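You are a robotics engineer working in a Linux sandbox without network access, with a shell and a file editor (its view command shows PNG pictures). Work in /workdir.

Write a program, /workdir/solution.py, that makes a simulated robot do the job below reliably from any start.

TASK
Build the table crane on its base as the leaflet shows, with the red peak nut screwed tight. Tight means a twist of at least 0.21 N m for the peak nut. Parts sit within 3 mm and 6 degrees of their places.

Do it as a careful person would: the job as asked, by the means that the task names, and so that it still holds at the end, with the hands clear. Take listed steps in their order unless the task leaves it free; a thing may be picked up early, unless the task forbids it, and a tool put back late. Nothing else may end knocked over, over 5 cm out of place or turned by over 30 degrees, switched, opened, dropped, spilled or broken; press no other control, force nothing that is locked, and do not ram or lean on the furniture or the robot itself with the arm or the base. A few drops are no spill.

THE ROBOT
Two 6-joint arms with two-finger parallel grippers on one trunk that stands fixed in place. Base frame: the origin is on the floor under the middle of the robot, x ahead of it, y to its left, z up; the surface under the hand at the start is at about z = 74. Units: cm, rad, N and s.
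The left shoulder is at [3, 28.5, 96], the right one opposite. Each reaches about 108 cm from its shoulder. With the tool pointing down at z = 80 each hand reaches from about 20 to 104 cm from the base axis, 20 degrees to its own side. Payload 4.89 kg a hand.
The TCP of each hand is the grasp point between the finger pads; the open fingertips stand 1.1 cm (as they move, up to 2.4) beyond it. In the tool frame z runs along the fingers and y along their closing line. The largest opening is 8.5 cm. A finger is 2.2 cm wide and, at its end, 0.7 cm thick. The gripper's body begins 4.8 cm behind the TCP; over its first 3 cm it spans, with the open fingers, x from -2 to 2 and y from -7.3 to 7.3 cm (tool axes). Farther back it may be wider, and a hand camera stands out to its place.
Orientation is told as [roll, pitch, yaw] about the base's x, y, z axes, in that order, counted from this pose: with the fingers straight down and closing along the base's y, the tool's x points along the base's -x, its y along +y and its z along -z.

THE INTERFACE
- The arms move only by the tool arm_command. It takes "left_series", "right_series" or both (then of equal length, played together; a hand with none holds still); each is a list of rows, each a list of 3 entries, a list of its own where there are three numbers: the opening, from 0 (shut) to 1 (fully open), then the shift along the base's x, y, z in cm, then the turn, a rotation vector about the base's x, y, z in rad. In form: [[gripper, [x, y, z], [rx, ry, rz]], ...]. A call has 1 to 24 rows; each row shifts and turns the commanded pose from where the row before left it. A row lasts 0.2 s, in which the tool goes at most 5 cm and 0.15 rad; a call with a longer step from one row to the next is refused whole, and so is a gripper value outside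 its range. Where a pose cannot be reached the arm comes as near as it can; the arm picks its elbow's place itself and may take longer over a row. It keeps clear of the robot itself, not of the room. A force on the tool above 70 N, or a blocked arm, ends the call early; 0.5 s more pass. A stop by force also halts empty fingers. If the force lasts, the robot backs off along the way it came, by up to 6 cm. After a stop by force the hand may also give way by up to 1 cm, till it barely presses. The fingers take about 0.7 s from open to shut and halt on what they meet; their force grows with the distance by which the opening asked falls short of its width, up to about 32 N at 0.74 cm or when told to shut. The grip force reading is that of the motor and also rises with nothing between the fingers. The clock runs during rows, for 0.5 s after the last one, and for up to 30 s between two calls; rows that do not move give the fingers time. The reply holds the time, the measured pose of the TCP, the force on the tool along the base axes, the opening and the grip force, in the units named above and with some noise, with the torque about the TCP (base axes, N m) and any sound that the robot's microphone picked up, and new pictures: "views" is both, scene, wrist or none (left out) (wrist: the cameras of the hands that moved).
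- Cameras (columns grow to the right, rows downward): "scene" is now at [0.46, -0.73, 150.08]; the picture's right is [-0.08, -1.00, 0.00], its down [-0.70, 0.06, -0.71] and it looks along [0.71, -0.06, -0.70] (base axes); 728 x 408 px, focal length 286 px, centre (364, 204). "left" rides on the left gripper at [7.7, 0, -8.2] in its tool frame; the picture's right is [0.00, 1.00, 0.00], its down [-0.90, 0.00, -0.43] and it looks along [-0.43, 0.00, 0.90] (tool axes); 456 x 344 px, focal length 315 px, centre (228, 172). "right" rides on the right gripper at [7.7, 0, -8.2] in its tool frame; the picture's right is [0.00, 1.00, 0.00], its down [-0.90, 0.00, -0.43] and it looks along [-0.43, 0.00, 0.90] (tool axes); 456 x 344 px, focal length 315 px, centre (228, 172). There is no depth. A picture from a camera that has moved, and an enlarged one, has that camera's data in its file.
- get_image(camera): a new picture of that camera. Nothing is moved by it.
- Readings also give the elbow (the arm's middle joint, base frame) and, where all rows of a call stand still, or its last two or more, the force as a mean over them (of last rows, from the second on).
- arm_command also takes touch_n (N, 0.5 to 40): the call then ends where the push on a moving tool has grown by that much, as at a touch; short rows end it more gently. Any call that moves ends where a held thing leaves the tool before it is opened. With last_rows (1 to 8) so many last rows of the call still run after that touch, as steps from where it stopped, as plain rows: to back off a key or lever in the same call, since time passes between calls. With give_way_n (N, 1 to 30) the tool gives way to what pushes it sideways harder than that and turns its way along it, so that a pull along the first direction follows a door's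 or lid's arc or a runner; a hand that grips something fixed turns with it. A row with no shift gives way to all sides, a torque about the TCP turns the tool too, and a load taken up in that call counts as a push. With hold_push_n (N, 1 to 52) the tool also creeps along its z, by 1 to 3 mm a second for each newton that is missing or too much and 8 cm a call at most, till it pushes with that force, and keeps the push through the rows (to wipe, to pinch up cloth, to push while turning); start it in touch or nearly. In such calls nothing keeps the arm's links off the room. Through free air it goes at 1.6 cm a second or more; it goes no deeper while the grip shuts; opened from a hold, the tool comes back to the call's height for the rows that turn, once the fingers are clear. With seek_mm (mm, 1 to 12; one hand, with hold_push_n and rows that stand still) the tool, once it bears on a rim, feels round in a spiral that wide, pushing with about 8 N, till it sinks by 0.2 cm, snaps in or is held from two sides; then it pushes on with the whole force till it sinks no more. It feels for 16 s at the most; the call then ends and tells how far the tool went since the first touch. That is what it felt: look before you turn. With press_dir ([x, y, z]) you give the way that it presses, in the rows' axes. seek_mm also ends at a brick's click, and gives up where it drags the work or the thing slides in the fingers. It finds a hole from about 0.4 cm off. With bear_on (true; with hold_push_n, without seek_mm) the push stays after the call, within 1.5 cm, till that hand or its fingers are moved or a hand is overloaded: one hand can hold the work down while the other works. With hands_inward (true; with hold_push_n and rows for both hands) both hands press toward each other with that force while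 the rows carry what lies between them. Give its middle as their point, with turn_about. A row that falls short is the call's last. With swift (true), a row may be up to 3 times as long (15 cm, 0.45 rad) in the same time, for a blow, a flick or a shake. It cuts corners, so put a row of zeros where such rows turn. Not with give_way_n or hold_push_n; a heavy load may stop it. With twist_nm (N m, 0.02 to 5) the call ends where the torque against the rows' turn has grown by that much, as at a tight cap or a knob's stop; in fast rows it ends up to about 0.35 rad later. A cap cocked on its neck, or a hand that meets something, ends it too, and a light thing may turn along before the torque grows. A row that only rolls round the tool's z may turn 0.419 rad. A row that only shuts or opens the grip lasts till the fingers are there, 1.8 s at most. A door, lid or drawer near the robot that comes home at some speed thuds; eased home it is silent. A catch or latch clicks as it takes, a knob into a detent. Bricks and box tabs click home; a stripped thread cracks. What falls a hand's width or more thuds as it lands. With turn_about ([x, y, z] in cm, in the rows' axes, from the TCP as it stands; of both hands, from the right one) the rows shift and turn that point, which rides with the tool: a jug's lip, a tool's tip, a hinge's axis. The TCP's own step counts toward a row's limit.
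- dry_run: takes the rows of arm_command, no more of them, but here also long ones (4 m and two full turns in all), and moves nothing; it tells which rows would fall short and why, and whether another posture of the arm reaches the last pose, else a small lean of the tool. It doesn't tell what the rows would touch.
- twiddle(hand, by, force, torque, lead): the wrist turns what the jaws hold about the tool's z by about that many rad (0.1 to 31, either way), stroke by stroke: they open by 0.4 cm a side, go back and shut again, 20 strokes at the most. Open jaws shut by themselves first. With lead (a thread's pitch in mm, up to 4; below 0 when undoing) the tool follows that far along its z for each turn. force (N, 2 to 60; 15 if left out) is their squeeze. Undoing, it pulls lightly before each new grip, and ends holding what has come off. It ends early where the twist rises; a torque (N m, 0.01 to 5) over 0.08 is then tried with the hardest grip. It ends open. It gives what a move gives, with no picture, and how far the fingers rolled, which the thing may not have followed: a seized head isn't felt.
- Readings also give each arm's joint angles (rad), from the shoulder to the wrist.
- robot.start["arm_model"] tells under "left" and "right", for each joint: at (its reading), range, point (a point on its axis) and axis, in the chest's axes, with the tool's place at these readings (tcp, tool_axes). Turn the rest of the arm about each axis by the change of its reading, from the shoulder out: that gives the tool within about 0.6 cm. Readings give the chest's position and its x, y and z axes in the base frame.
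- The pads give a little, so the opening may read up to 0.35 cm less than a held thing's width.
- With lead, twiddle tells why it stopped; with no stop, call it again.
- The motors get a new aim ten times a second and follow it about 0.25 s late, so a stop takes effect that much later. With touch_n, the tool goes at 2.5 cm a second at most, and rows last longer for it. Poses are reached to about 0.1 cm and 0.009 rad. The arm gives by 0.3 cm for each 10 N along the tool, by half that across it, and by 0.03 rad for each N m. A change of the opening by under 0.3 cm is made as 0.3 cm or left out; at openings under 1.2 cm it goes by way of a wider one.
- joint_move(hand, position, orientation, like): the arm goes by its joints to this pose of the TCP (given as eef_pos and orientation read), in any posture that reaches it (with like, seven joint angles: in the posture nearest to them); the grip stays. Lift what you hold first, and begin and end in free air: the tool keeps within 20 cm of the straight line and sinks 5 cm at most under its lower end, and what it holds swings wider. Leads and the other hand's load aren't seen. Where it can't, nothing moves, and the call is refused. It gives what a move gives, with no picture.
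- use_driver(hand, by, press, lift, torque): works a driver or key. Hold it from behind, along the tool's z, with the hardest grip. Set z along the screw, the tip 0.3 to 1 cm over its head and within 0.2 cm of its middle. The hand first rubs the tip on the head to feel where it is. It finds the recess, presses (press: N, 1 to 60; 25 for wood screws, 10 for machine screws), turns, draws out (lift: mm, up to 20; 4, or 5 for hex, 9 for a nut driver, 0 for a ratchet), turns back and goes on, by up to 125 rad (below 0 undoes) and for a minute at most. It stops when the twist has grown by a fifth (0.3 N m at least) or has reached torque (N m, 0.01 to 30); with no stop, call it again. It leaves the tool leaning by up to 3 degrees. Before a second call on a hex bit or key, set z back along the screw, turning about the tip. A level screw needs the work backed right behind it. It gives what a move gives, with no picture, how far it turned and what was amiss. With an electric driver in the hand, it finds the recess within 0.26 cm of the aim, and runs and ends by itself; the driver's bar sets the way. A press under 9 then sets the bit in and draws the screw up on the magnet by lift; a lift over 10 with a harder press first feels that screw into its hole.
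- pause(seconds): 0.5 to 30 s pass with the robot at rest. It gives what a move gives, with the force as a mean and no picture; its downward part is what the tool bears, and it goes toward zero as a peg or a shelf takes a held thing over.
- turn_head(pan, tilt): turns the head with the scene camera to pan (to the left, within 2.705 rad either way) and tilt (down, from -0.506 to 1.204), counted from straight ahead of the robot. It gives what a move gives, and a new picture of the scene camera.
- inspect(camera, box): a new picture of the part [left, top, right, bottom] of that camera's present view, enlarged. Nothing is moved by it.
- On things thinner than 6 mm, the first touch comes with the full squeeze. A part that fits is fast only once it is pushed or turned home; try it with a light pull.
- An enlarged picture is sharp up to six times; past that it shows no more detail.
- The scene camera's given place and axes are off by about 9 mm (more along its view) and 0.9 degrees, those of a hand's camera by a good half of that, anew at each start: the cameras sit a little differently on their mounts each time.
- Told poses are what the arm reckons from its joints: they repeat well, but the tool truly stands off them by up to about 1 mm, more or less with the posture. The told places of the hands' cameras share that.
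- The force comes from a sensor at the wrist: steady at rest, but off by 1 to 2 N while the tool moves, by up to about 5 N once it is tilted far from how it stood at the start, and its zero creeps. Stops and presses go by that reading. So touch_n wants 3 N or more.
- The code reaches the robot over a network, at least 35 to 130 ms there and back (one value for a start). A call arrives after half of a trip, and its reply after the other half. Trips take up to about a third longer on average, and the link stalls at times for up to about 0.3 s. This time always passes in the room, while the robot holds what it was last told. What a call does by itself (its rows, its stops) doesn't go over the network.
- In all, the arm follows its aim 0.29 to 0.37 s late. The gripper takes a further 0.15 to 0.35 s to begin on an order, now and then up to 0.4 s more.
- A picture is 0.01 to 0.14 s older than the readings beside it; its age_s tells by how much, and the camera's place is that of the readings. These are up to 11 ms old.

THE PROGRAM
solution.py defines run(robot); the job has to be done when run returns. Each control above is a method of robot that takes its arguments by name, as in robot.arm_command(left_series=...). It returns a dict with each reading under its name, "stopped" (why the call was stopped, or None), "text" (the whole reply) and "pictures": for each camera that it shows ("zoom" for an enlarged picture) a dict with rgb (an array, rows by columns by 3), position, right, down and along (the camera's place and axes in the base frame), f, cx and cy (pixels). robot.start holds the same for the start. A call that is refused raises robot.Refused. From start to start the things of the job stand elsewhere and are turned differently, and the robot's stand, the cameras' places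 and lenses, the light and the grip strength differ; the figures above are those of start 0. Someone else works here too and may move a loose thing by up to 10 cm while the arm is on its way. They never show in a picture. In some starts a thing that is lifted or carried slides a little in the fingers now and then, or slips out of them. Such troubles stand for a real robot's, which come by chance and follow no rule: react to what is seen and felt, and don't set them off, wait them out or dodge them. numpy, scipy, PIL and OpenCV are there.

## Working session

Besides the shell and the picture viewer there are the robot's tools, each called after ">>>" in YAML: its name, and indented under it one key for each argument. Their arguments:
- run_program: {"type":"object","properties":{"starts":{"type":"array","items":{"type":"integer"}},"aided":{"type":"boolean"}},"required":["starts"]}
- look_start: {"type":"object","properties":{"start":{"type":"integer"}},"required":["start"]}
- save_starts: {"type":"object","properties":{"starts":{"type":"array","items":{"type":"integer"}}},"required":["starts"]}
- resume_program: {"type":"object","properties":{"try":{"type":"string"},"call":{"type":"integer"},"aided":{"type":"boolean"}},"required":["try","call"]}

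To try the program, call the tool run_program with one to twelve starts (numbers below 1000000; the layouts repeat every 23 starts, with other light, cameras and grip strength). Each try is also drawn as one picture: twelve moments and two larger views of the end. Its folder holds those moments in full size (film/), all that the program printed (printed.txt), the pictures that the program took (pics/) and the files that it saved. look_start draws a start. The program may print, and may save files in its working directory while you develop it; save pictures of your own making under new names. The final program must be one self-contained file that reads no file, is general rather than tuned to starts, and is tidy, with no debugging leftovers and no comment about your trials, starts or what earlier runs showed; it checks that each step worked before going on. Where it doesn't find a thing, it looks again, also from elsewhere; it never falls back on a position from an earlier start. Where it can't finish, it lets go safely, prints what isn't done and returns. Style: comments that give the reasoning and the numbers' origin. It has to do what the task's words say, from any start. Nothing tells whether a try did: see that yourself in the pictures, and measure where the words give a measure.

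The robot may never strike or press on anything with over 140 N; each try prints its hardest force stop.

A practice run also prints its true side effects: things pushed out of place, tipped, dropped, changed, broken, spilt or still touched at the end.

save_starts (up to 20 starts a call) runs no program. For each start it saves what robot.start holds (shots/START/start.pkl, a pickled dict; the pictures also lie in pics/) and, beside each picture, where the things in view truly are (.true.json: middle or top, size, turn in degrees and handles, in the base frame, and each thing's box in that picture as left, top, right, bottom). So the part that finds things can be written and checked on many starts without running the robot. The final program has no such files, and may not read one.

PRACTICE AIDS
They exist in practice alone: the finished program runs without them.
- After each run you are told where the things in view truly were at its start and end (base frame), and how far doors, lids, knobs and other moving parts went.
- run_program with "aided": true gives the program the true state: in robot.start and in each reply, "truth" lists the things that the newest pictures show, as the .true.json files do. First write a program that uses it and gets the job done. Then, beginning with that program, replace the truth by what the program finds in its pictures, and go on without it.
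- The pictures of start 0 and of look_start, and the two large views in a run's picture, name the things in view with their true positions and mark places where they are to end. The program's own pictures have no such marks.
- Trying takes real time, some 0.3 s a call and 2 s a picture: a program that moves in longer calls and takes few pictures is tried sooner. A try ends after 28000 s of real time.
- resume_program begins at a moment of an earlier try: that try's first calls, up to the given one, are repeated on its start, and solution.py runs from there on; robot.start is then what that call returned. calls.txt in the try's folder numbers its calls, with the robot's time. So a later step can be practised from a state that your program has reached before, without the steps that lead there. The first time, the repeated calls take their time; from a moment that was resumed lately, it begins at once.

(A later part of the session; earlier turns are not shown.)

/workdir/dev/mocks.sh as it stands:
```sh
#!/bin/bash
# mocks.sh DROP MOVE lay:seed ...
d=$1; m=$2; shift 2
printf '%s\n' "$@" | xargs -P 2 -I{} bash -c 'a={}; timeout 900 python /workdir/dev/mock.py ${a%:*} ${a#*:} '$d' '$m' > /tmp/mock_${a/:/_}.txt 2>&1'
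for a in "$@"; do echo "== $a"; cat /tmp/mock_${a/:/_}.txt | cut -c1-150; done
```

```bash
cd /workdir && cat src/j_build.py
```

```text
# ----------------------------------------------------------------- building

GENTLE = 30        # slows a straight move to 0.8 cm a second, so that a touch stops it within 0.2 cm
PITCH_MM = 1.25    # of the nut's thread, from how far it sinks in a turn
TORQUE = .27       # the task asks for 0.21 N m; the reading is off by up to 0.03
PATIENCE = 70      # the pieces of work and weighted troubles allowed for one step; picking up a fallen part takes about 5


class Builder:
    def __init__(self, robot):
        self.robot = robot
        self.hands = [Hand(robot, side) for side in ('left', 'right')]
        self.world = World(74.)
        self.watcher = Watcher(self.world, self.hands)
        self.planner = Planner(self.world, self.hands)
        self.tight = False
        self.aim = np.eye(4)    # the tool pose at which a hand was last to take or seat a part
        self.unsure_at = None   # a point round which the table needs a new look
        self.crane_unsure = False

    def build(self):
        """Does the next thing that needs doing, until all is done or one step has taken too much."""
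        world, effort = self.world, collections.Counter()
        while True:
            number = len(world.crane)
            if effort[number] > PATIENCE:
                raise Stuck('step %d went wrong too often' % number)
            if self.tight and number <= NUT:
                raise Stuck('the tower has fallen with the jib screwed on')
            try:
                if not number:
                    self.watcher.get_bearings(.4 * math.sin(effort[0]))
                    self.unsure_at = world.crane[0].middle if self.watcher.missing() else None
                elif self.work():
                    return
            except (Trouble, self.robot.Refused) as trouble:
                print('Step %d: %s.' % (number, trouble))
                effort[number] += getattr(trouble, 'weight', Trouble.weight)
                self.take_stock(trouble)
            effort[number] += 1

    def take_stock(self, trouble):
        """Notes what a trouble means for the steps that follow."""
        tool = self.watcher.active.tool
        if isinstance(trouble, Dropped):
            self.forget(trouble.thing)
            # The hand stops up to 7 cm beyond where the part left it.
            self.crane_unsure = any(length((part.middle - self.unsure_at)[:2]) < part.shape.radius + 8 for part in self.world.crane[1:])
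        elif not isinstance(trouble, Changed):
            self.planner.failed.append(self.aim)
        if self.unsure_at is None:
            self.unsure_at = (self.aim if apart(self.aim, tool)[0] < 15 else tool)[:3, 3]

    def forget(self, thing):
        self.unsure_at = thing.middle
        self.world.things = self.world.others(thing)

    def work(self):
        """Does one piece of work.  Gives whether the crane is finished."""
        world, watcher = self.world, self.watcher
        if watcher.active.holds:
            self.put_down(watcher.active, self.planner.way_down(watcher.active))
        elif self.crane_unsure:
            self.crane_unsure = False
            watcher.audit()
        elif self.unsure_at is not None:
            point, self.unsure_at = self.unsure_at, None
            watcher.look_round(point)
        elif len(world.crane) > NUT and not self.tight:
            self.tighten()
            self.square_up()
        elif not world.step:
            self.square_up()
            return True
        elif not any(world.adopt(thing) for thing in world.loose()):
            self.carry(self.planner.next_move())
        return False

    def carry(self, move):
        note('move', move.hand.side, move.thing.shape.name, move.final, move.cost, move.grip.pitch / DEG, tilts(move.pick) / DEG, 'pinch' * (move.place is None))
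        self.take(move)
        if move.thing is self.world.crane[0]:
            self.slide(move.hand, move.place[:3, 3] - move.pick[:3, 3])
        elif move.final:
            self.put_in(move.hand, move.place)
        elif move.place is not None:
            self.put_down(move.hand, move.place)

    def take(self, move):
        """Looks at a part from close by, goes round it, grips it and checks the grip's width."""
        world, watcher, hand, thing, grip = self.world, self.watcher, move.hand, move.thing, move.grip
        name, planned, self.aim = thing.shape.name, thing.pose, move.pick
        watcher.go(hand, watcher.vantage(hand, move.pick, grip.open, thing, apply(move.pick, [[0, 0, 1]])[0], (6, 9)), grip.open)
        views = [hand.look()]
        if watcher.refit(thing, views) is False and not thing.vague:
            self.lose(thing)
            raise Changed('the %s is no longer where it was' % name)
        if watcher.strike_missing(views, thing):
            raise Changed('a part beside the %s is no longer where it was' % name)
        pick = thing.pose @ inverse(planned) @ move.pick
        if not self.suits(hand, pick, grip.open, world.others(thing)):
            raise Trouble('the %s lies otherwise than planned' % name)
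        self.go_round(hand, pick, name)
        hand.set_gap(0)
        note('gap', hand.gap, grip.width)
        # The gap tells a part's width to within 0.06 cm; the cab's and the counterweights' sides differ by only 0.2.
        error = abs(hand.gap - grip.width)
        twins = [T for T in (thing.pose @ thing.shape.lookalikes)[1:]
                 if abs(np.ptp(apply(T, thing.shape.corners) @ pick[:3, 1]) - hand.gap) < error - .06]
        if hand.gap > EMPTY and (move.place is None or error < .35 and not (twins and error > .13)):
            hand.holds, hand.width, hand.origin = thing, hand.gap, hand.tool
            hand.grip = inverse(thing.pose) @ hand.tool if move.place is None else grip.tool
            return
        hand.set_gap(max(grip.open, hand.gap + 2 * SLACK))
        hand.straight(backed(hand.tool, LIFT))
        if twins and error < .5:
            sights = watcher.sights(views, thing)
            thing.pose = world.lay(thing.shape, max(twins, key=lambda T: judge(thing.shape, T, sights)[0])).pose
        else:
            self.lose(thing)
        raise Trouble('the %s is not as wide between the fingers as it should be' % name)

    def lose(self, thing):
        """Has a part looked for anew."""
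        if thing in self.world.crane:
            self.crane_unsure = True
        else:
            self.forget(thing)

    def go_round(self, hand, tool, name):
        """Lowers the open fingers round a part, ready to stop at a touch."""
        above = backed(tool, LIFT)
        way = find_way(self.world, hand.arm, hand.tool, above, hand.gap, self.world.things)
        # Feeling for a touch makes the hand slow, so a long way is gone without.
        if not way or len(way) > 1:
            self.watcher.go(hand, above)
            way = []
        stopped = hand.follow(way + [line(above if way else hand.tool, tool)], touch_n=5)
        note('at pick', stopped, hand.tool[:3, 3] - tool[:3, 3])
        if apart(hand.tool, tool)[0] > .3:
            hand.straight(backed(hand.tool, LIFT))
            raise Trouble('the hand did not get round the %s: %s' % (name, stopped))

    def suits(self, hand, T, gap, things):
        """Whether a hand can take up a pose, to within the models' doubt."""
        return hand.arm.spare(T[None])[0] > .1 and self.world.hand_room(hand.arm, T[None], gap, things)[0] > -.05

    def let_go(self, hand):
        hand.holds = None
        hand.set_gap(hand.width + 2 * SLACK)

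    def look_back(self, hand, thing):
        """Draws the open hand away from a part and looks at it."""
        gap = hand.opening * FULL_GAP
        self.watcher.go(hand, self.watcher.vantage(hand, hand.tool, gap, thing, thing.middle, (6, 9)), lift=LIFT)
        return hand.look()

    def check_grip(self, hand, view):
        """Measures how the part sits in the fingers, where it may have slid or turned.  Gives whether that was clear."""
        thing = hand.holds
        score, T = find_in_hand(thing.shape, thing.pose, self.watcher.sights([view], thing)[0])
        change = inverse(hand.tool) @ T @ hand.grip
        note('in hand', thing.shape.name, score, change[:3, 3], turn_vector(change[:3, :3]) / DEG, hand.gap)
        if score > GOOD:
            thing.pose, hand.grip = T, inverse(T) @ hand.tool
        return score > GOOD

    def put_down(self, hand, place):
        """Sets the held part on the table, with the tool about at place."""
        world, watcher, thing = self.world, self.watcher, hand.holds
        goal, self.aim = place @ inverse(hand.grip), place
        watcher.go(hand, shifted(place, LIFT * UP), lift=LIFT)
        view = hand.look()
        if watcher.strike_missing([view], thing):
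            self.unsure_at = place[:3, 3]
        clear = self.check_grip(hand, view)
        # A part that has turned in the fingers is levelled again, as far as the hand has room.
        if self.suits(hand, goal @ hand.grip, hand.width + 2 * SLACK, world.others(thing)):
            place = goal @ hand.grip
            if sum(apart(hand.tool, shifted(place, LIFT * UP))) > .3:
                hand.straight(shifted(place, LIFT * UP))
        stopped = hand.straight(shifted(place, -.6 * UP), GENTLE / 1.5, touch_n=3)
        note('down', stopped, hand.tool[:3, 3] - place[:3, 3])
        if clear and thing.bottom > Thing(thing.shape, goal).bottom + .8:
            hand.straight(shifted(hand.tool, LIFT * UP))
            world.spots = world.spots[np.linalg.norm(world.spots - thing.middle[:2], axis=1) > 8]
            raise Changed('something is in the way where the %s was to be set down' % thing.shape.name)
        self.let_go(hand)
        laid = world.lay(thing.shape, thing.pose)
        thing.pose, thing.resting, thing.vague = laid.pose, laid.resting, False
        if not watcher.refit(thing, [self.look_back(hand, thing)]) or not thing.resting:
            self.forget(thing)

    def slide(self, hand, shift):
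        """Slides the gripped base over the table."""
        base = hand.holds
        try:
            hand.straight(shifted(hand.tool, shift), 8)
        except Dropped:
            print('The base has slipped out of the fingers.')
        self.let_go(hand)
        base.pose = upright(base.pose, self.world.table)
        self.crane_unsure = not self.watcher.check_built(base, self.watcher.sights([self.look_back(hand, base)], base))

    def put_in(self, hand, place):
        """Takes the held part to its place on the crane, seats it, lets go and checks that it sits."""
        world, watcher, thing, step = self.world, self.watcher, hand.holds, self.world.step
        below, clear, lift, self.aim = world.crane[step.on], step.depth + .7, LIFT, place
        # Of the part's poses that are alike, the one that will match its seat is kept.
        hand.grip = inverse(world.place) @ place
        thing.pose = hand.tool @ inverse(hand.grip)

        def goal(height=0.):
            return shifted(world.place @ hand.grip, height * UP)

        # The chamfers take up about 0.15 cm; after two misses the hand feels round by that much.
        for aside in np.array([(0, 0, 0), (0, 0, 0), (1, 0, 0), (-1, 0, 0), (0, 1, 0), (0, -1, 0)]) * .14:
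            above = watcher.vantage(hand, goal(clear - LIFT), hand.gap, below, world.place[:3, 3], (LIFT + 1, LIFT + 4))
            watcher.go(hand, above, lift=lift)
            sights, lift = [], 0
            for last in (False, True):
                view = hand.look()
                hidden = last and world.blocks_view(hand.tool[None], world.others(thing))[0]
                if not hidden and not self.check_grip(hand, view):
                    raise Trouble('it is not clear how the %s sits in the fingers' % step.name)
                sights += watcher.sights([view], below)
                seen = watcher.check_built(below, sights)
                if seen is False or last and seen is None and below is world.crane[0]:
                    self.crane_unsure = True
                    raise Changed('the %s is not where it was' % below.shape.name)
                if not all(self.suits(hand, goal(h), hand.width + SLACK, world.others(thing)) for h in (0, clear)):
                    raise Trouble('as the %s sits in the fingers, the hand has no room at its place' % step.name)
                if not last:
                    watcher.go(hand, goal(clear))
            tool = shifted(goal(), aside)
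            hand.straight(shifted(tool, clear * UP))
            note('above', hand.tool[:3, 3] - tool[:3, 3])
            if self.push_in(hand, step, tool) if step.push else self.ease_in(hand, step, tool, view):
                break
            hand.straight(goal(clear), 4)
        else:
            raise Trouble('the %s does not go in' % step.name)
        self.let_go(hand)
        thing.pose = shifted(world.place, THREAD * UP * (step.name == 'nut'))
        if step.name != 'nut':
            self.check_seated(hand, thing, below)
        if not world.adopt(thing):
            raise Trouble('the %s does not sit in its place' % step.name)

    def push_in(self, hand, step, tool):
        """Lowers the held part until the tool is at this pose or meets the step's force.  Gives whether it went all the way."""
        # The arm gives by 0.3 cm for each 10 N, so it aims that much lower, and by 0.2 cm more for the doubt in height.
        end = THREAD * (step.name == 'nut')
        stopped = hand.straight(shifted(tool, (end - .2 - .03 * step.push) * UP), GENTLE, touch_n=step.push)
        note('push', stopped, hand.tool[:3, 3] - tool[:3, 3], hand.force)
        return hand.tool[2, 3] - tool[2, 3] < end + SEATED

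    def ease_in(self, hand, step, tool, view):
        """Lowers a part to just above its seat.  Gives whether it went in freely.

        Beside the tower's axis the tower would tip before the wrist felt a push.  So the part stops 0.35 cm past each
        point where it could catch, and the camera checks that the jib is still where the given view shows it.
        """
        jib = self.world.crane[JIB]

        def find_jib(T, view):
            sights = self.watcher.sights([view], jib)
            T = fit(jib.shape, T, sights, [.3, .3, .1, .02, .02, .03])
            return T, judge(jib.shape, T, sights, True)[0], Marks(sights[0], jib.shape, T)

        before, score, _ = find_jib(jib.pose, view)
        # The hook's swivel meets the hole 3.65 cm above the seat; all other rims are 0.8 to 1 cm above it.
        for height in (3.3, .45) if step.name == 'hook' else (.45,):
            stopped = hand.straight(shifted(tool, height * UP), GENTLE, touch_n=3)
            _, new_score, marks = find_jib(before, hand.look())
            shifts = np.linalg.norm(marks.view.project(apply(before, marks.points))[0] - marks.pixels, axis=1) * marks.depths / marks.view.f
            note('ease', height, stopped, hand.tool[:3, 3] - tool[:3, 3], score, new_score, shifts @ marks.lengths / (marks.lengths.sum() + 1), marks.shown)
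            # A part that slides in moves the jib by up to 0.1 cm.
            if stopped or marks.shown > .1 and (shifts @ marks.lengths > .16 * marks.lengths.sum() or new_score < score - .25):
                return False
        hand.straight(shifted(tool, .1 * UP), GENTLE, touch_n=3)
        return True

    def check_seated(self, hand, thing, below):
        """Looks how a part that was just let go sits; in doubt, again from both sides."""
        world, watcher = self.world, self.watcher
        views = [self.look_back(hand, thing)]
        for doubt, reaches in (([.1, .1, .3, .03, .03, .05], (.3, .15, .1)), (LEANING / 3, (1, .7, .5, .3, .15, .1))):
            watcher.check_built(below, watcher.sights(views, below))
            sights = watcher.sights(views, thing)
            T = fit(thing.shape, world.place, sights, doubt, reaches)
            score, seen = judge(thing.shape, T, sights, True)
            change = inverse(world.place) @ T
            note('seated', thing.shape.name, score, seen, change[:3, 3], turn_vector(change[:3, :3]) / DEG)
            if len(views) > 1 or score > GOOD + .1 and length(change[:3, 3]) < SEATED:
                break
            views += watcher.look_at(hand, thing.middle, 22, (1.3, .3), (-1.3, .3))
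        thing.pose, thing.resting = T, False
        if score < GOOD:
            self.forget(thing)
            self.crane_unsure = True
            raise Changed('the %s is not to be seen in its place' % thing.shape.name)

    def reach_nut(self):
        """Brings open fingers round the nut's ring from straight above."""
        world, watcher, (jib, nut) = self.world, self.watcher, self.world.crane[JIB:NUT + 1]
        options = self.planner.options(nut.shape, nut.pose, world.others(nut), LIFT, .01)
        own = np.array([grip.cost for grip in nut.shape.grips])
        hand = min(self.hands, key=lambda h: (options[h][0] + own).min() - (h is watcher.active))
        k = (options[hand][0] + own).argmin()
        if np.isinf(options[hand][0][k]):
            raise Stuck('no hand reaches the nut')
        self.aim, grip, before = options[hand][1][k], nut.shape.grips[k], nut.pose
        watcher.go(hand, shifted(self.aim, 5 * UP), grip.open)
        if watcher.check_built(jib, watcher.sights([hand.look()], jib)) is False:
            self.crane_unsure = True
            raise Changed('the jib is not where it was')
        self.go_round(hand, shifted(self.aim, (nut.pose - before)[:3, 3] * [1, 1, 0]), 'nut')
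        hand.width = grip.width
        return hand

    def tighten(self):
        """Screws the nut down until the twist rises, and checks that it is then on its seat."""
        world, watcher, hand = self.world, self.watcher, self.watcher.active
        jib, nut = world.crane[JIB:NUT + 1]
        if length(hand.tool[:3, 3] - nut.middle) > 2 or tilts(hand.tool) > 3 * DEG:
            hand = self.reach_nut()
        above_nut = hand.tool[2, 3] - nut.pose[2, 3]
        # The thread takes about 38 rad.  The wrist drifts as it twiddles, so it is centred again every 9 rad.
        for _ in range(7):
            hand.straight(pose(nut.pose[:3, 3] + above_nut * UP, swing(hand.tool[:3, 2], -UP) @ hand.tool[:3, :3]), 4)
            reply = hand.read(self.robot.twiddle(hand=hand.side, by=9., lead=PITCH_MM, torque=TORQUE))
            hand.opening = hand.gap / FULL_GAP
            views, seat_z = [hand.look()], seat(STEPS[NUT - 1], jib.pose)[2, 3]
            nut.pose = upright(nut.pose, max(nut.pose[2, 3] - reply['fingers rolled'] * PITCH_MM / 20 / math.pi, seat_z))
            if watcher.check_built(nut, watcher.sights(views, nut)) is False:
                world.crane = world.crane[:NUT]
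                self.forget(nut)
                raise Changed('the nut is not on its stud')
            height = nut.pose[2, 3] - seat_z
            note('twiddle', reply['stopped'], reply['fingers rolled'], height, reply[hand.side + '_torque'], hand.tool[:3, 3] - nut.pose[:3, 3])
            if 'torque' in (reply['stopped'] or ''):
                self.tight = height < SEATED
                if self.tight:
                    nut.pose = seat(STEPS[NUT - 1], jib.pose)
                    break
                # It binds above its seat, so it is eased by a quarter turn to let it settle.
                hand.read(self.robot.twiddle(hand=hand.side, by=-1.5))
        hand.straight(shifted(hand.tool, LIFT * UP))
        if not self.tight:
            raise Stuck('the nut does not get tight')

    def square_up(self):
        """Checks the crane and turns the jib back in line with the base.  Tightening twists the tower by the play of its joints."""
        world, (base, jib) = self.world, (self.world.crane[0], self.world.crane[JIB])
        for last in (False, False, True):
            self.watcher.audit()
            twist = heading(inverse(base.pose) @ jib.pose)
            note('twist', twist / DEG, (inverse(base.pose) @ jib.pose)[:3, 3], turn_vector((inverse(base.pose) @ jib.pose)[:3, :3]) / DEG)
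            # 0.9 degrees are under 3 mm at the jib's tip.
            if abs(twist) < .9 * DEG or last:
                return
            hand = self.reach_nut()
            hand.set_gap(0)
            # The twist limit is far under what would undo the nut.
            stopped = hand.straight(turned_about(hand.tool, jib.pose[:3, 3], turn(-twist * UP)), 8, twist_nm=.1)
            note('turned', stopped)
            self.let_go(hand)
            hand.straight(shifted(hand.tool, LIFT * UP))
            deck = world.crane[JIB - 1]
            world.shift(deck, turned_about(deck.pose, jib.pose[:3, 3], turn(-twist * UP)))

    def withdraw(self):
        """Sets down what is in the fingers, at worst where the hand is, and takes the hands away from the table."""
        hand = self.watcher.active
        for last in (False, False, True):
            try:
                if hand.holds and last:
                    hand.straight(shifted(hand.tool, (self.world.table - hand.holds.bottom) * UP), 10, touch_n=3)
                    self.let_go(hand)
                elif hand.holds:
                    self.put_down(hand, self.planner.way_down(hand))
                self.watcher.go(hand, hand.rest, lift=LIFT)
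                return
            except (Trouble, self.robot.Refused) as trouble:
                print('Drawing back: %s.' % trouble)


def run(robot):
    builder = Builder(robot)
    try:
        builder.build()
        print('The crane is built and its nut is tight.')
    except Trouble as trouble:
        left = [step.name for step in STEPS[max(len(builder.world.crane) - 1, 0):]]
        print('Gave up: %s. Not built in: %s. The nut is %s.'
              % (trouble, ', '.join(left) or 'nothing', 'tight' if builder.tight else 'not tight'))
    builder.withdraw()
```

```bash
cd /workdir && ls dev runs 2>/dev/null | head -120; ls; cat dev/harness.py; cat dev/vt.py; cat dev/ed.py; cat x.sh; cat mocks.sh
```

```text
dev:
__pycache__
cal1.pkl
col0.py
crane.py
crane014.py
ed.py
err.py
ex.py
fit0.py
fit1.pkl
fit19.pkl
fit2.pkl
fixed.pkl
g13.py
geo.py
harness.py
mock.py
mocks.sh
models0.py
mounts.pkl
rb.py
rec.py
replay.py
sheet.py
show.py
snap.py
t1.py
t10.py
t11.py
t12.py
t2.py
t3.py
t4.py
t5.py
t6.py
t7.py
t8.py
t9.py
truth.py
tt.py
vt.py
xlib.py

runs:
002_start0
003_start0
004_start0
005_start1
006_start19
007_start1
008_start1
009_start24
009_start47
010_start47
011_start10
011_start11
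011_start13
011_start18
011_start2
011_start3
011_start5
011_start8
012_start2
013_start2
014_start0
014_start1
014_start10
014_start18
014_start19
014_start2
015_start2
016_start1
016_start10
016_start19
016_start3
016_start5
016_start8
017_start1
017_start10
017_start4
017_start6
mock_0_1
mock_10_4
mock_2_2
mock_4_0
mock_7_1
mock_9_3
build.sh
dev
pics
runs
shots
solution.py
src
start0
tr.py
x.sh
"""Development only: runs the program with recording and notes in a file."""
import sys,time,traceback,pickle,resource; sys.path.insert(0,'/workdir/dev')
import numpy as np, crane as C, rec, snap
def fmt(a):
    if isinstance(a,(float,np.floating)): return '%.2f'%a
    if isinstance(a,(tuple,list,np.ndarray)): return '['+' '.join(fmt(x) for x in a)+']'
    return str(a)[:48]
class Stop(BaseException): pass
def run(robot,hook=None,main=None,resume=None,limit=1400,until=None):
    """resume: (run, call).  until(builder): ends the try when true at the start of a piece of work."""
    r=rec.Rec(robot,resume and snap.start(resume[0]),resume[1] if resume else 0); log=open('notes.txt','w'); B=[]; t0=time.process_time(); w0=time.time(); sf=open('snaps.pkl','wb')
    t00=robot.start.get('t',0) or 0
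    def note(*a): log.write('%3d %5.0f %4.0f '%(r.n,r.t,time.time()-w0)+' '.join(map(fmt,a))+'\n'); log.flush()
    C.note=note
    def pr(*a): log.write('%3d %5.0f %4.0f !! '%(r.n,r.t,time.time()-w0)+' '.join(map(str,a))+'\n'); log.flush(); print('%d %.0fs'%(r.n,r.t),*a)
    C.print=pr
    init,look,work=C.Builder.__init__,C.Hand.look,C.Builder.work
    def binit(s,rb):
        init(s,rb); B.append(s)
        if resume: snap.restore(s,snap.load(resume[0])[resume[1]])
        if hook: hook(s,r,note)
    def hlook(h):
        if r.t>t00+limit: raise Stop('dev time limit')
        w=B[0].world; r.tag=sys._getframe(1).f_code.co_name
        r.note('world',h.side,h.tool,h.gap,[(t.shape.name,t.pose,t is h.holds) for t in w.things],h.mount,w.table)
        return look(h)
    def bwork(b):
        pickle.dump((r.n,snap.take(b)),sf); sf.flush()
        if until and until(b): raise Stop('until')
        return work(b)
    C.Builder.__init__=binit; C.Hand.look=hlook; C.Builder.work=bwork
    try: (main or C.run)(r)
    except Stop as e: print('STOP',e)
    except Exception: note('CRASH'); print(traceback.format_exc()[-1200:])
    finally: C.Builder.__init__=init; C.Hand.look=look; C.Builder.work=work
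    print('calls',r.n,'t',r.t,'cpu %.0f real %.0f'%(time.process_time()-t0,time.time()-w0),'MB',resource.getrusage(resource.RUSAGE_SELF).ru_maxrss//1000)
"""Development only: views from recorded runs."""
import sys; sys.path.insert(0,'/workdir/dev')
from crane import *
import crane,rec,truth,pickle,time,copy
from sheet import sheet
np.set_printoptions(precision=3,suppress=True,linewidth=200)
K=make_kit()
class FH: pass
def load(run,ns=None):
    """n -> view, with .things (Thing list) and .held"""
    L=rec.load(run); S=L[0][2]; H={}
    for side in('left','right'): H[side]=Hand(type('R',(),{'start':S}),side)
    V={};n=0
    for i,(name,k,r,tag) in enumerate(L[1:]):
        if name=='note': note=k; continue
        n+=1
        if name=='get_image' and (ns is None or n in ns):
            _,side,tool,gap,things,mount,table=note; h=copy.copy(H[side]); h.tool,h.gap,h.mount=tool,gap,mount
            v=View(h,tool,gap).expose(r['pictures'][side]['rgb']); H[side].white=h.white; v.tag=tag; v.n=n; v.table=table; v.rgb=r['pictures'][side]['rgb']
            v.things=[Thing(K[a],b) for a,b,c in things]; v.held=next((t for t,x in zip(v.things,things) if x[2]),None); v.truth=r.get('truth'); V[n]=v
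    return V
def canvas(v,s=2,g=.8):
    im=cv2.resize((255*np.clip(v.image*.6,0,1)**g).astype('uint8'),None,fx=s,fy=s,interpolation=cv2.INTER_CUBIC)
    cv2.putText(im,str(v.n),(3,20),0,.7,(255,0,255),1,cv2.LINE_AA); return im
def draw(im,v,shape,T,sight=None,s=2,col=None):
    m=Marks(sight or Sight(v,[]),shape,T).match(.1)
    for p,st,o in zip(v.project(apply(T,m.points))[0],m.strength,m.offsets):
        c=col or ((0,255,255) if st>.5 and abs(o)<1.5 else (255,0,255) if st>.5 else (255,255,255))
        cv2.circle(im,tuple(np.round(((p+.5)*s-.5)*16).astype(int)),12,c,-1,cv2.LINE_AA,4)
    return im
def sub(p,*pairs):
    p='/workdir/src/'+p; s=open(p).read()
    for a,b in pairs:
        assert s.count(a)==1,(p,a,s.count(a)); s=s.replace(a,b)
    open(p,'w').write(s)
def between(p,a,b,new):
    p='/workdir/src/'+p; s=open(p).read()
    i=s.index(a); j=s.index(b,i) if b else len(s)
    open(p,'w').write(s[:i]+new+s[j:])
#!/bin/bash
# runs a scratch script from stdin with the dev helpers
cat > /workdir/dev/scratch_$$.py; cd /workdir/dev; python scratch_$$.py "$@"; rm scratch_$$.pycat: mocks.sh: No such file or directory
```

```bash
cd /workdir && cat dev/mock.py; cat dev/err.py; cat dev/snap.py
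```

```text
"""Development only: a crude stand-in for the robot, to catch slips in the program's logic.  mock.py LAYOUT SEED DROP_RATE [MOVE_RATE]"""
from vt import *
import harness,os
COL=dict(orange=(1.55,.8,.27),red=(1.3,.3,.28),yellow=(1.5,1.3,.3),blue=(.25,.5,1.1),stone=(.85,.85,.85),white=(1.45,1.45,1.45),dark=(.5,.5,.52),black=(.2,.2,.2),any=(1.05,1.05,1.05))
LIGHT=unit([-.35,.25,.9])
class Mock:
    class Refused(Exception): pass
    def __init__(s,lay,seed,drop,move=0):
        s.start=pickle.load(open('/workdir/shots/0/start.pkl','rb')); s.w=truth.world(K,lay); s.rng=np.random.default_rng(seed); s.drop=drop; s.move=move; s.t=0
        s.h={k:Hand(s,k) for k in('left','right')}; s.rolled=0; s.fall=None
        for h in s.h.values(): h.gap=FULL_GAP
    def reply(s,stopped=None):
        r=dict(t=s.t,stopped=stopped,pictures={})
        for k,h in s.h.items():
            r.update({k+'_eef_pos':h.tool[:3,3].copy(),k+'_orientation':Rotation.from_matrix(h.tool[:3,:3]@FINGERS_DOWN).as_euler('xyz'),k+'_finger_gap':h.gap,k+'_wrist_force':[0,0,0],k+'_torque':[0,0,0]})
        return r
    def settle(s,t,T,tumble=False):
        w=s.w; sh=t.shape
        if t is w.crane[0]: t.pose=upright(T,74); return
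        if w.step and w.step.name==sh.name and not tumble:
            P=sh.likest(T,w.place); d=(P-w.place)[:3,3]
            if length(d[:2])<.3 and d[2]<1.2 and lean(P)<.1: t.pose=shifted(w.place,THREAD*UP*(sh.name=='nut')); w.crane.append(t); return
        D=sh.downs.reshape(-1,3); k=s.rng.integers(len(D)) if tumble and s.rng.random()<.6 else (D@-T[2,:3]).argmax()
        c=apply(T,sh.middle[None])[0]; T=turned_about(T,c,swing(T[:3,:3]@D[k],-UP)); T=shifted(T,(74-Thing(sh,T).bottom)*UP)
        for r in np.arange(0,30,.1):
            P=shifted(T,np.r_[s.rng.normal(size=2)*r,0])
            if w.part_room(Thing(sh,P),w.others(t))>-.1 and Thing(sh,P).middle[0]>62: break
        t.pose=P
    def fingers(s,h,gap):
        w=s.w
        if h.holds and gap>h.gap+.1: t,h.holds=h.holds,None; s.settle(t,t.pose)
        if not h.holds:
            for t in w.things if gap<h.gap else ():
                if not t.shape.grips: continue
                p=apply(inverse(h.tool)@t.pose,t.shape.skin); tip=fingertip(max(h.gap-1,1.3))
                p=p[(np.abs(p[:,0])<1.1)&(np.abs(p[:,1])<h.gap/2+.3)&(p[:,2]<tip)&(p[:,2]>tip-3.75)]
                if len(p)>3 and np.ptp(p[:,1])>gap:
                    h.gap=np.ptp(p[:,1]); s.fixed=t in w.crane[1:] and t.shape.name=='nut' and s.rolled>0
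                    if t in w.crane[1:] and not s.fixed: w.crane=w.crane[:w.crane.index(t)]
                    if s.fixed: return
                    t.pose=shifted(t.pose,-h.tool[:3,1]*(p[:,1].max()+p[:,1].min())/2); h.holds,h.grip=t,inverse(t.pose)@h.tool
                    s.fall=s.rng.uniform(3,25) if s.rng.random()<s.drop and t is not w.crane[0] else None
                    return
            h.gap=gap
    def arm_command(s,left_series=None,right_series=None,touch_n=None,**o):
        h=s.h['left' if left_series else 'right']; rows=left_series or right_series; w=s.w; assert len(rows)<=24
        if s.rng.random()<s.move and not h.holds and not touch_n and len(rows)>3 and s.t>100 and w.loose():
            t=min(w.loose(),key=lambda t:length(t.middle-h.tool[:3,3]-np.sum([r[1] for r in rows],0)))
            s.settle(t,shifted(t.pose,np.r_[s.rng.uniform(-6,6,2),0])); crane.note('MOCK moved',t.shape.name,t.middle)
        s.t+=.9
        for g,d,r in rows:
            assert length(d)<=5 and length(r)<=.15 and 0<=g<=1,(g,d,r)
            s.fingers(h,g*FULL_GAP); s.t+=.2
            for _ in range(4):
                h.tool=pose(h.tool[:3,3]+np.array(d)/4,turn(np.array(r)/4)@h.tool[:3,:3]); t=h.holds
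                if not t: continue
                t.pose=h.tool@inverse(h.grip)
                if s.fall is not None:
                    s.fall-=length(d)/4
                    if s.fall<0: h.holds=None; h.gap=0; s.settle(t,t.pose,True); crane.note('MOCK dropped',t.shape.name,t.middle,lean(t.pose)/DEG); return s.reply('the held thing left the tool')
                floor=74
                if w.step and w.step.name==t.shape.name and length((t.shape.likest(t.pose,w.place)-w.place)[:2,3])<.5: floor=Thing(t.shape,w.place).bottom+THREAD*(t.shape.name=='nut')
                if d[2]<0 and t.bottom<floor-.05 and touch_n: return s.reply('force')
        return s.reply()
    def twiddle(s,hand,by,**o):
        w=s.w; nut=w.crane[NUT]; go=min(by,37.5-s.rolled); s.rolled+=go; nut.pose=shifted(nut.pose,-go*THREAD/37.5*UP); s.h[hand].gap=3.6; s.t+=4.5*abs(go)
        return dict(s.reply('the twist at the wrist rose to the torque asked for' if go<by else None),**{'fingers rolled':go})
    def get_image(s,camera):
        h=s.h[camera]; v=View(h,h.tool,h.gap); eye=v.camera[:3,3]; W,Hh=v.size
        rays=v.rays(np.dstack(np.meshgrid(np.arange(W),np.arange(Hh))).astype(float))
        depth=(74-eye[2])/np.minimum(rays[...,2],-1e-6); p=eye+rays*depth[...,None]
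        on=(p[...,0]>58)&(p[...,0]<135)&(np.abs(p[...,1])<75); im=np.where(on[...,None],TABLE_COLOUR,[.6,.5,.42]).astype(np.float32); depth[~on]=999
        for t in s.w.things:
            e=apply(inverse(t.pose),eye[None])[0]; hulls=list(t.shape.hulls)
            if t.shape.name=='nut': hulls.append((np.unique(ConvexHull(t.shape.pieces[2][0]).equations.round(5),axis=0),t.shape.pieces[2][0],'red'))
            for planes,corners,colour in hulls:
                px=v.project(apply(t.pose,corners))[0]; (u0,v0),(u1,v1)=np.clip([px.min(0),px.max(0)+2],0,v.size).astype(int)
                if u1>u0 and v1>v0:
                    R=rays[v0:v1,u0:u1]@t.pose[:3,:3]; f=entry(planes,e,R); near=f<depth[v0:v1,u0:u1]
                    q=e+R[near]*f[near][:,None]; n=planes[(q@planes[:,:3].T+planes[:,3]).argmax(1),:3]@t.pose[:3,:3].T
                    depth[v0:v1,u0:u1][near]=f[near]; im[v0:v1,u0:u1][near]=(.62+.42*(n@LIGHT).clip(-.3,1))[:,None]*np.array((1.6,1.6,1.6) if t.shape.name=='leaflet' else COL[colour])
        for t in s.w.things:
            E=t.shape.edges; E=E[(E[:,6:9]==E[:,9:12]).all(1)] if len(E) else E
            if len(E):
                P=apply(t.pose,np.concatenate([E[:,:3]+k*E[:,3:6] for k in np.linspace(-.1,.1,7)])); px,d=v.project(P); px=px.round().astype(int); ok=((px>=0)&(px<v.size)).all(1); px,d=px[ok],d[ok]
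                ok=depth[px[:,1],px[:,0]]>d-.1; im[px[ok,1],px[ok,0]]*=.5
        balls=np.vstack([pad_balls(h.gap),gripper_balls(h.gap)]); px,far=v.project(apply(h.tool,balls[:,:3])); fd=np.full(depth.shape,999,np.float32)
        for i in np.argsort(-far):
            if far[i]>4: cv2.circle(fd,tuple(int(x) for x in px[i]),int(v.f*balls[i,3]/far[i]),far[i],-1)
        im[fd<depth]=.2; im=cv2.GaussianBlur(im,(0,0),.6)*140+s.rng.normal(0,2,im.shape); s.t+=.1
        return dict(s.reply(),pictures={camera:dict(rgb=im.clip(0,255).astype('uint8'))})
if __name__=='__main__':
    lay,seed=map(int,sys.argv[1:3]); d='/workdir/runs/mock_%d_%d'%(lay,seed); os.makedirs(d,exist_ok=True); os.chdir(d)
    m=Mock(lay,seed,*map(float,sys.argv[3:])); harness.run(m,limit=4000); print('MOCK',lay,seed,'built',len(m.w.crane)-1,'rolled',m.rolled)
"""Development only: believed against true positions of the held part and the part below, in the tool's level frame."""
from vt import *
NAMES=dict(slab='ballast slab',mast='mast section',deck='slewing deck',jib='crane jib',cab='crane cab',winch='crane winch',hook='hook block',nut='peak nut',counterweight='counterweight',base='crane base')
def cen(t):
    c=np.vstack([c for c,_ in t.shape.pieces]); m=(c.min(0)+c.max(0))/2
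    return apply(t.pose,m[None])[0]
def true(v,t):
    c=[x for x in v.truth if x['name']==NAMES[t.shape.name]]
    return min(c,key=lambda x:length(x['centre']-cen(t))) if c else None
if __name__=='__main__':
  for run in sys.argv[1].split(','):
    V=load(run); print(run)
    for n,v in V.items():
        if v.held is not None and v.held.shape.name in sys.argv[2:] and v.tag in('ease_in','sag'):
            y=v.tool[:3,1]; A=np.array([unit(np.cross(y,UP)),y,UP]); x=true(v,v.held)
            out=[n,v.held.shape.name,'tilt %.0f'%(tilts(v.tool)/DEG),'true-believed',(A@(x['centre']-cen(v.held))).round(2),x['tilt']]
            for t in v.things:
                if t.shape.name in('deck','jib') and true(v,t): out+=[t.shape.name,(A@(true(v,t)['centre']-cen(t))).round(2),true(v,t)['tilt']]
            print(*out)
"""Development only: the builder's state as plain data."""
import sys; sys.path.insert(0,'/workdir/dev')
import pickle,glob,numpy as np,crane as C
def take(b):
    w=b.world; th=w.things; ix=lambda t:th.index(t) if t in th else None
    return dict(things=[(t.shape.name,t.pose.copy(),t.resting) for t in th],vague=[t.vague for t in th],crane=[ix(t) for t in w.crane],spots=w.spots,table=w.table,
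      hands=[dict({k:getattr(h,k) for k in('mount','offset','opening','white','grip','width','origin','tool','gap','force')},holds=ix(h.holds)) for h in b.hands],
      active=b.hands.index(b.watcher.active),cleared=[(ix(t),p) for t,p in b.planner.cleared.items() if t in th],failed=list(b.planner.failed),
      own={k:v for k,v in vars(b).items() if k in('tight','aim','unsure_at','crane_unsure')})
def restore(b,s):
    w=b.world; w.things=th=[C.Thing(w.kit[n],T,r) for n,T,r in s['things']]; w.crane=[th[i] for i in s['crane']]; w.spots=s['spots']; w.table=s['table']
    for t,v in zip(th,s.get('vague',())): t.vague=v
    for h,d in zip(b.hands,s['hands']):
        for k,v in d.items(): setattr(h,k,v)
        h.holds=None if d['holds'] is None else th[d['holds']]
    b.watcher.active=b.hands[s['active']]; b.planner.cleared={th[i]:p for i,p in s['cleared']}; b.planner.failed=list(s['failed'])
    for k,v in s['own'].items(): setattr(b,k,v)
def load(run):
    d=sorted(glob.glob(f'/workdir/runs/{run}*'))[0]; f=open(d+'/snaps.pkl','rb'); out={}
    while True:
        try: n,s=pickle.load(f); out.setdefault(n,s)
        except EOFError: return out
def start(run): return pickle.load(open(sorted(glob.glob(f'/workdir/runs/{run}*'))[0]+'/rec.pkl','rb'))[2]
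if __name__=='__main__':
    import replay
    run=sys.argv[1]; r=replay.Fake(run,int(sys.argv[2])); f=open(f'/workdir/runs/{run}/snaps.pkl','wb'); work=C.Builder.work
    def w(b): pickle.dump((r.n,take(b)),f); f.flush(); return work(b)
    C.Builder.work=w
    try: C.Builder(r).build()
    except replay.End as e: print(run,e,r.n)
```

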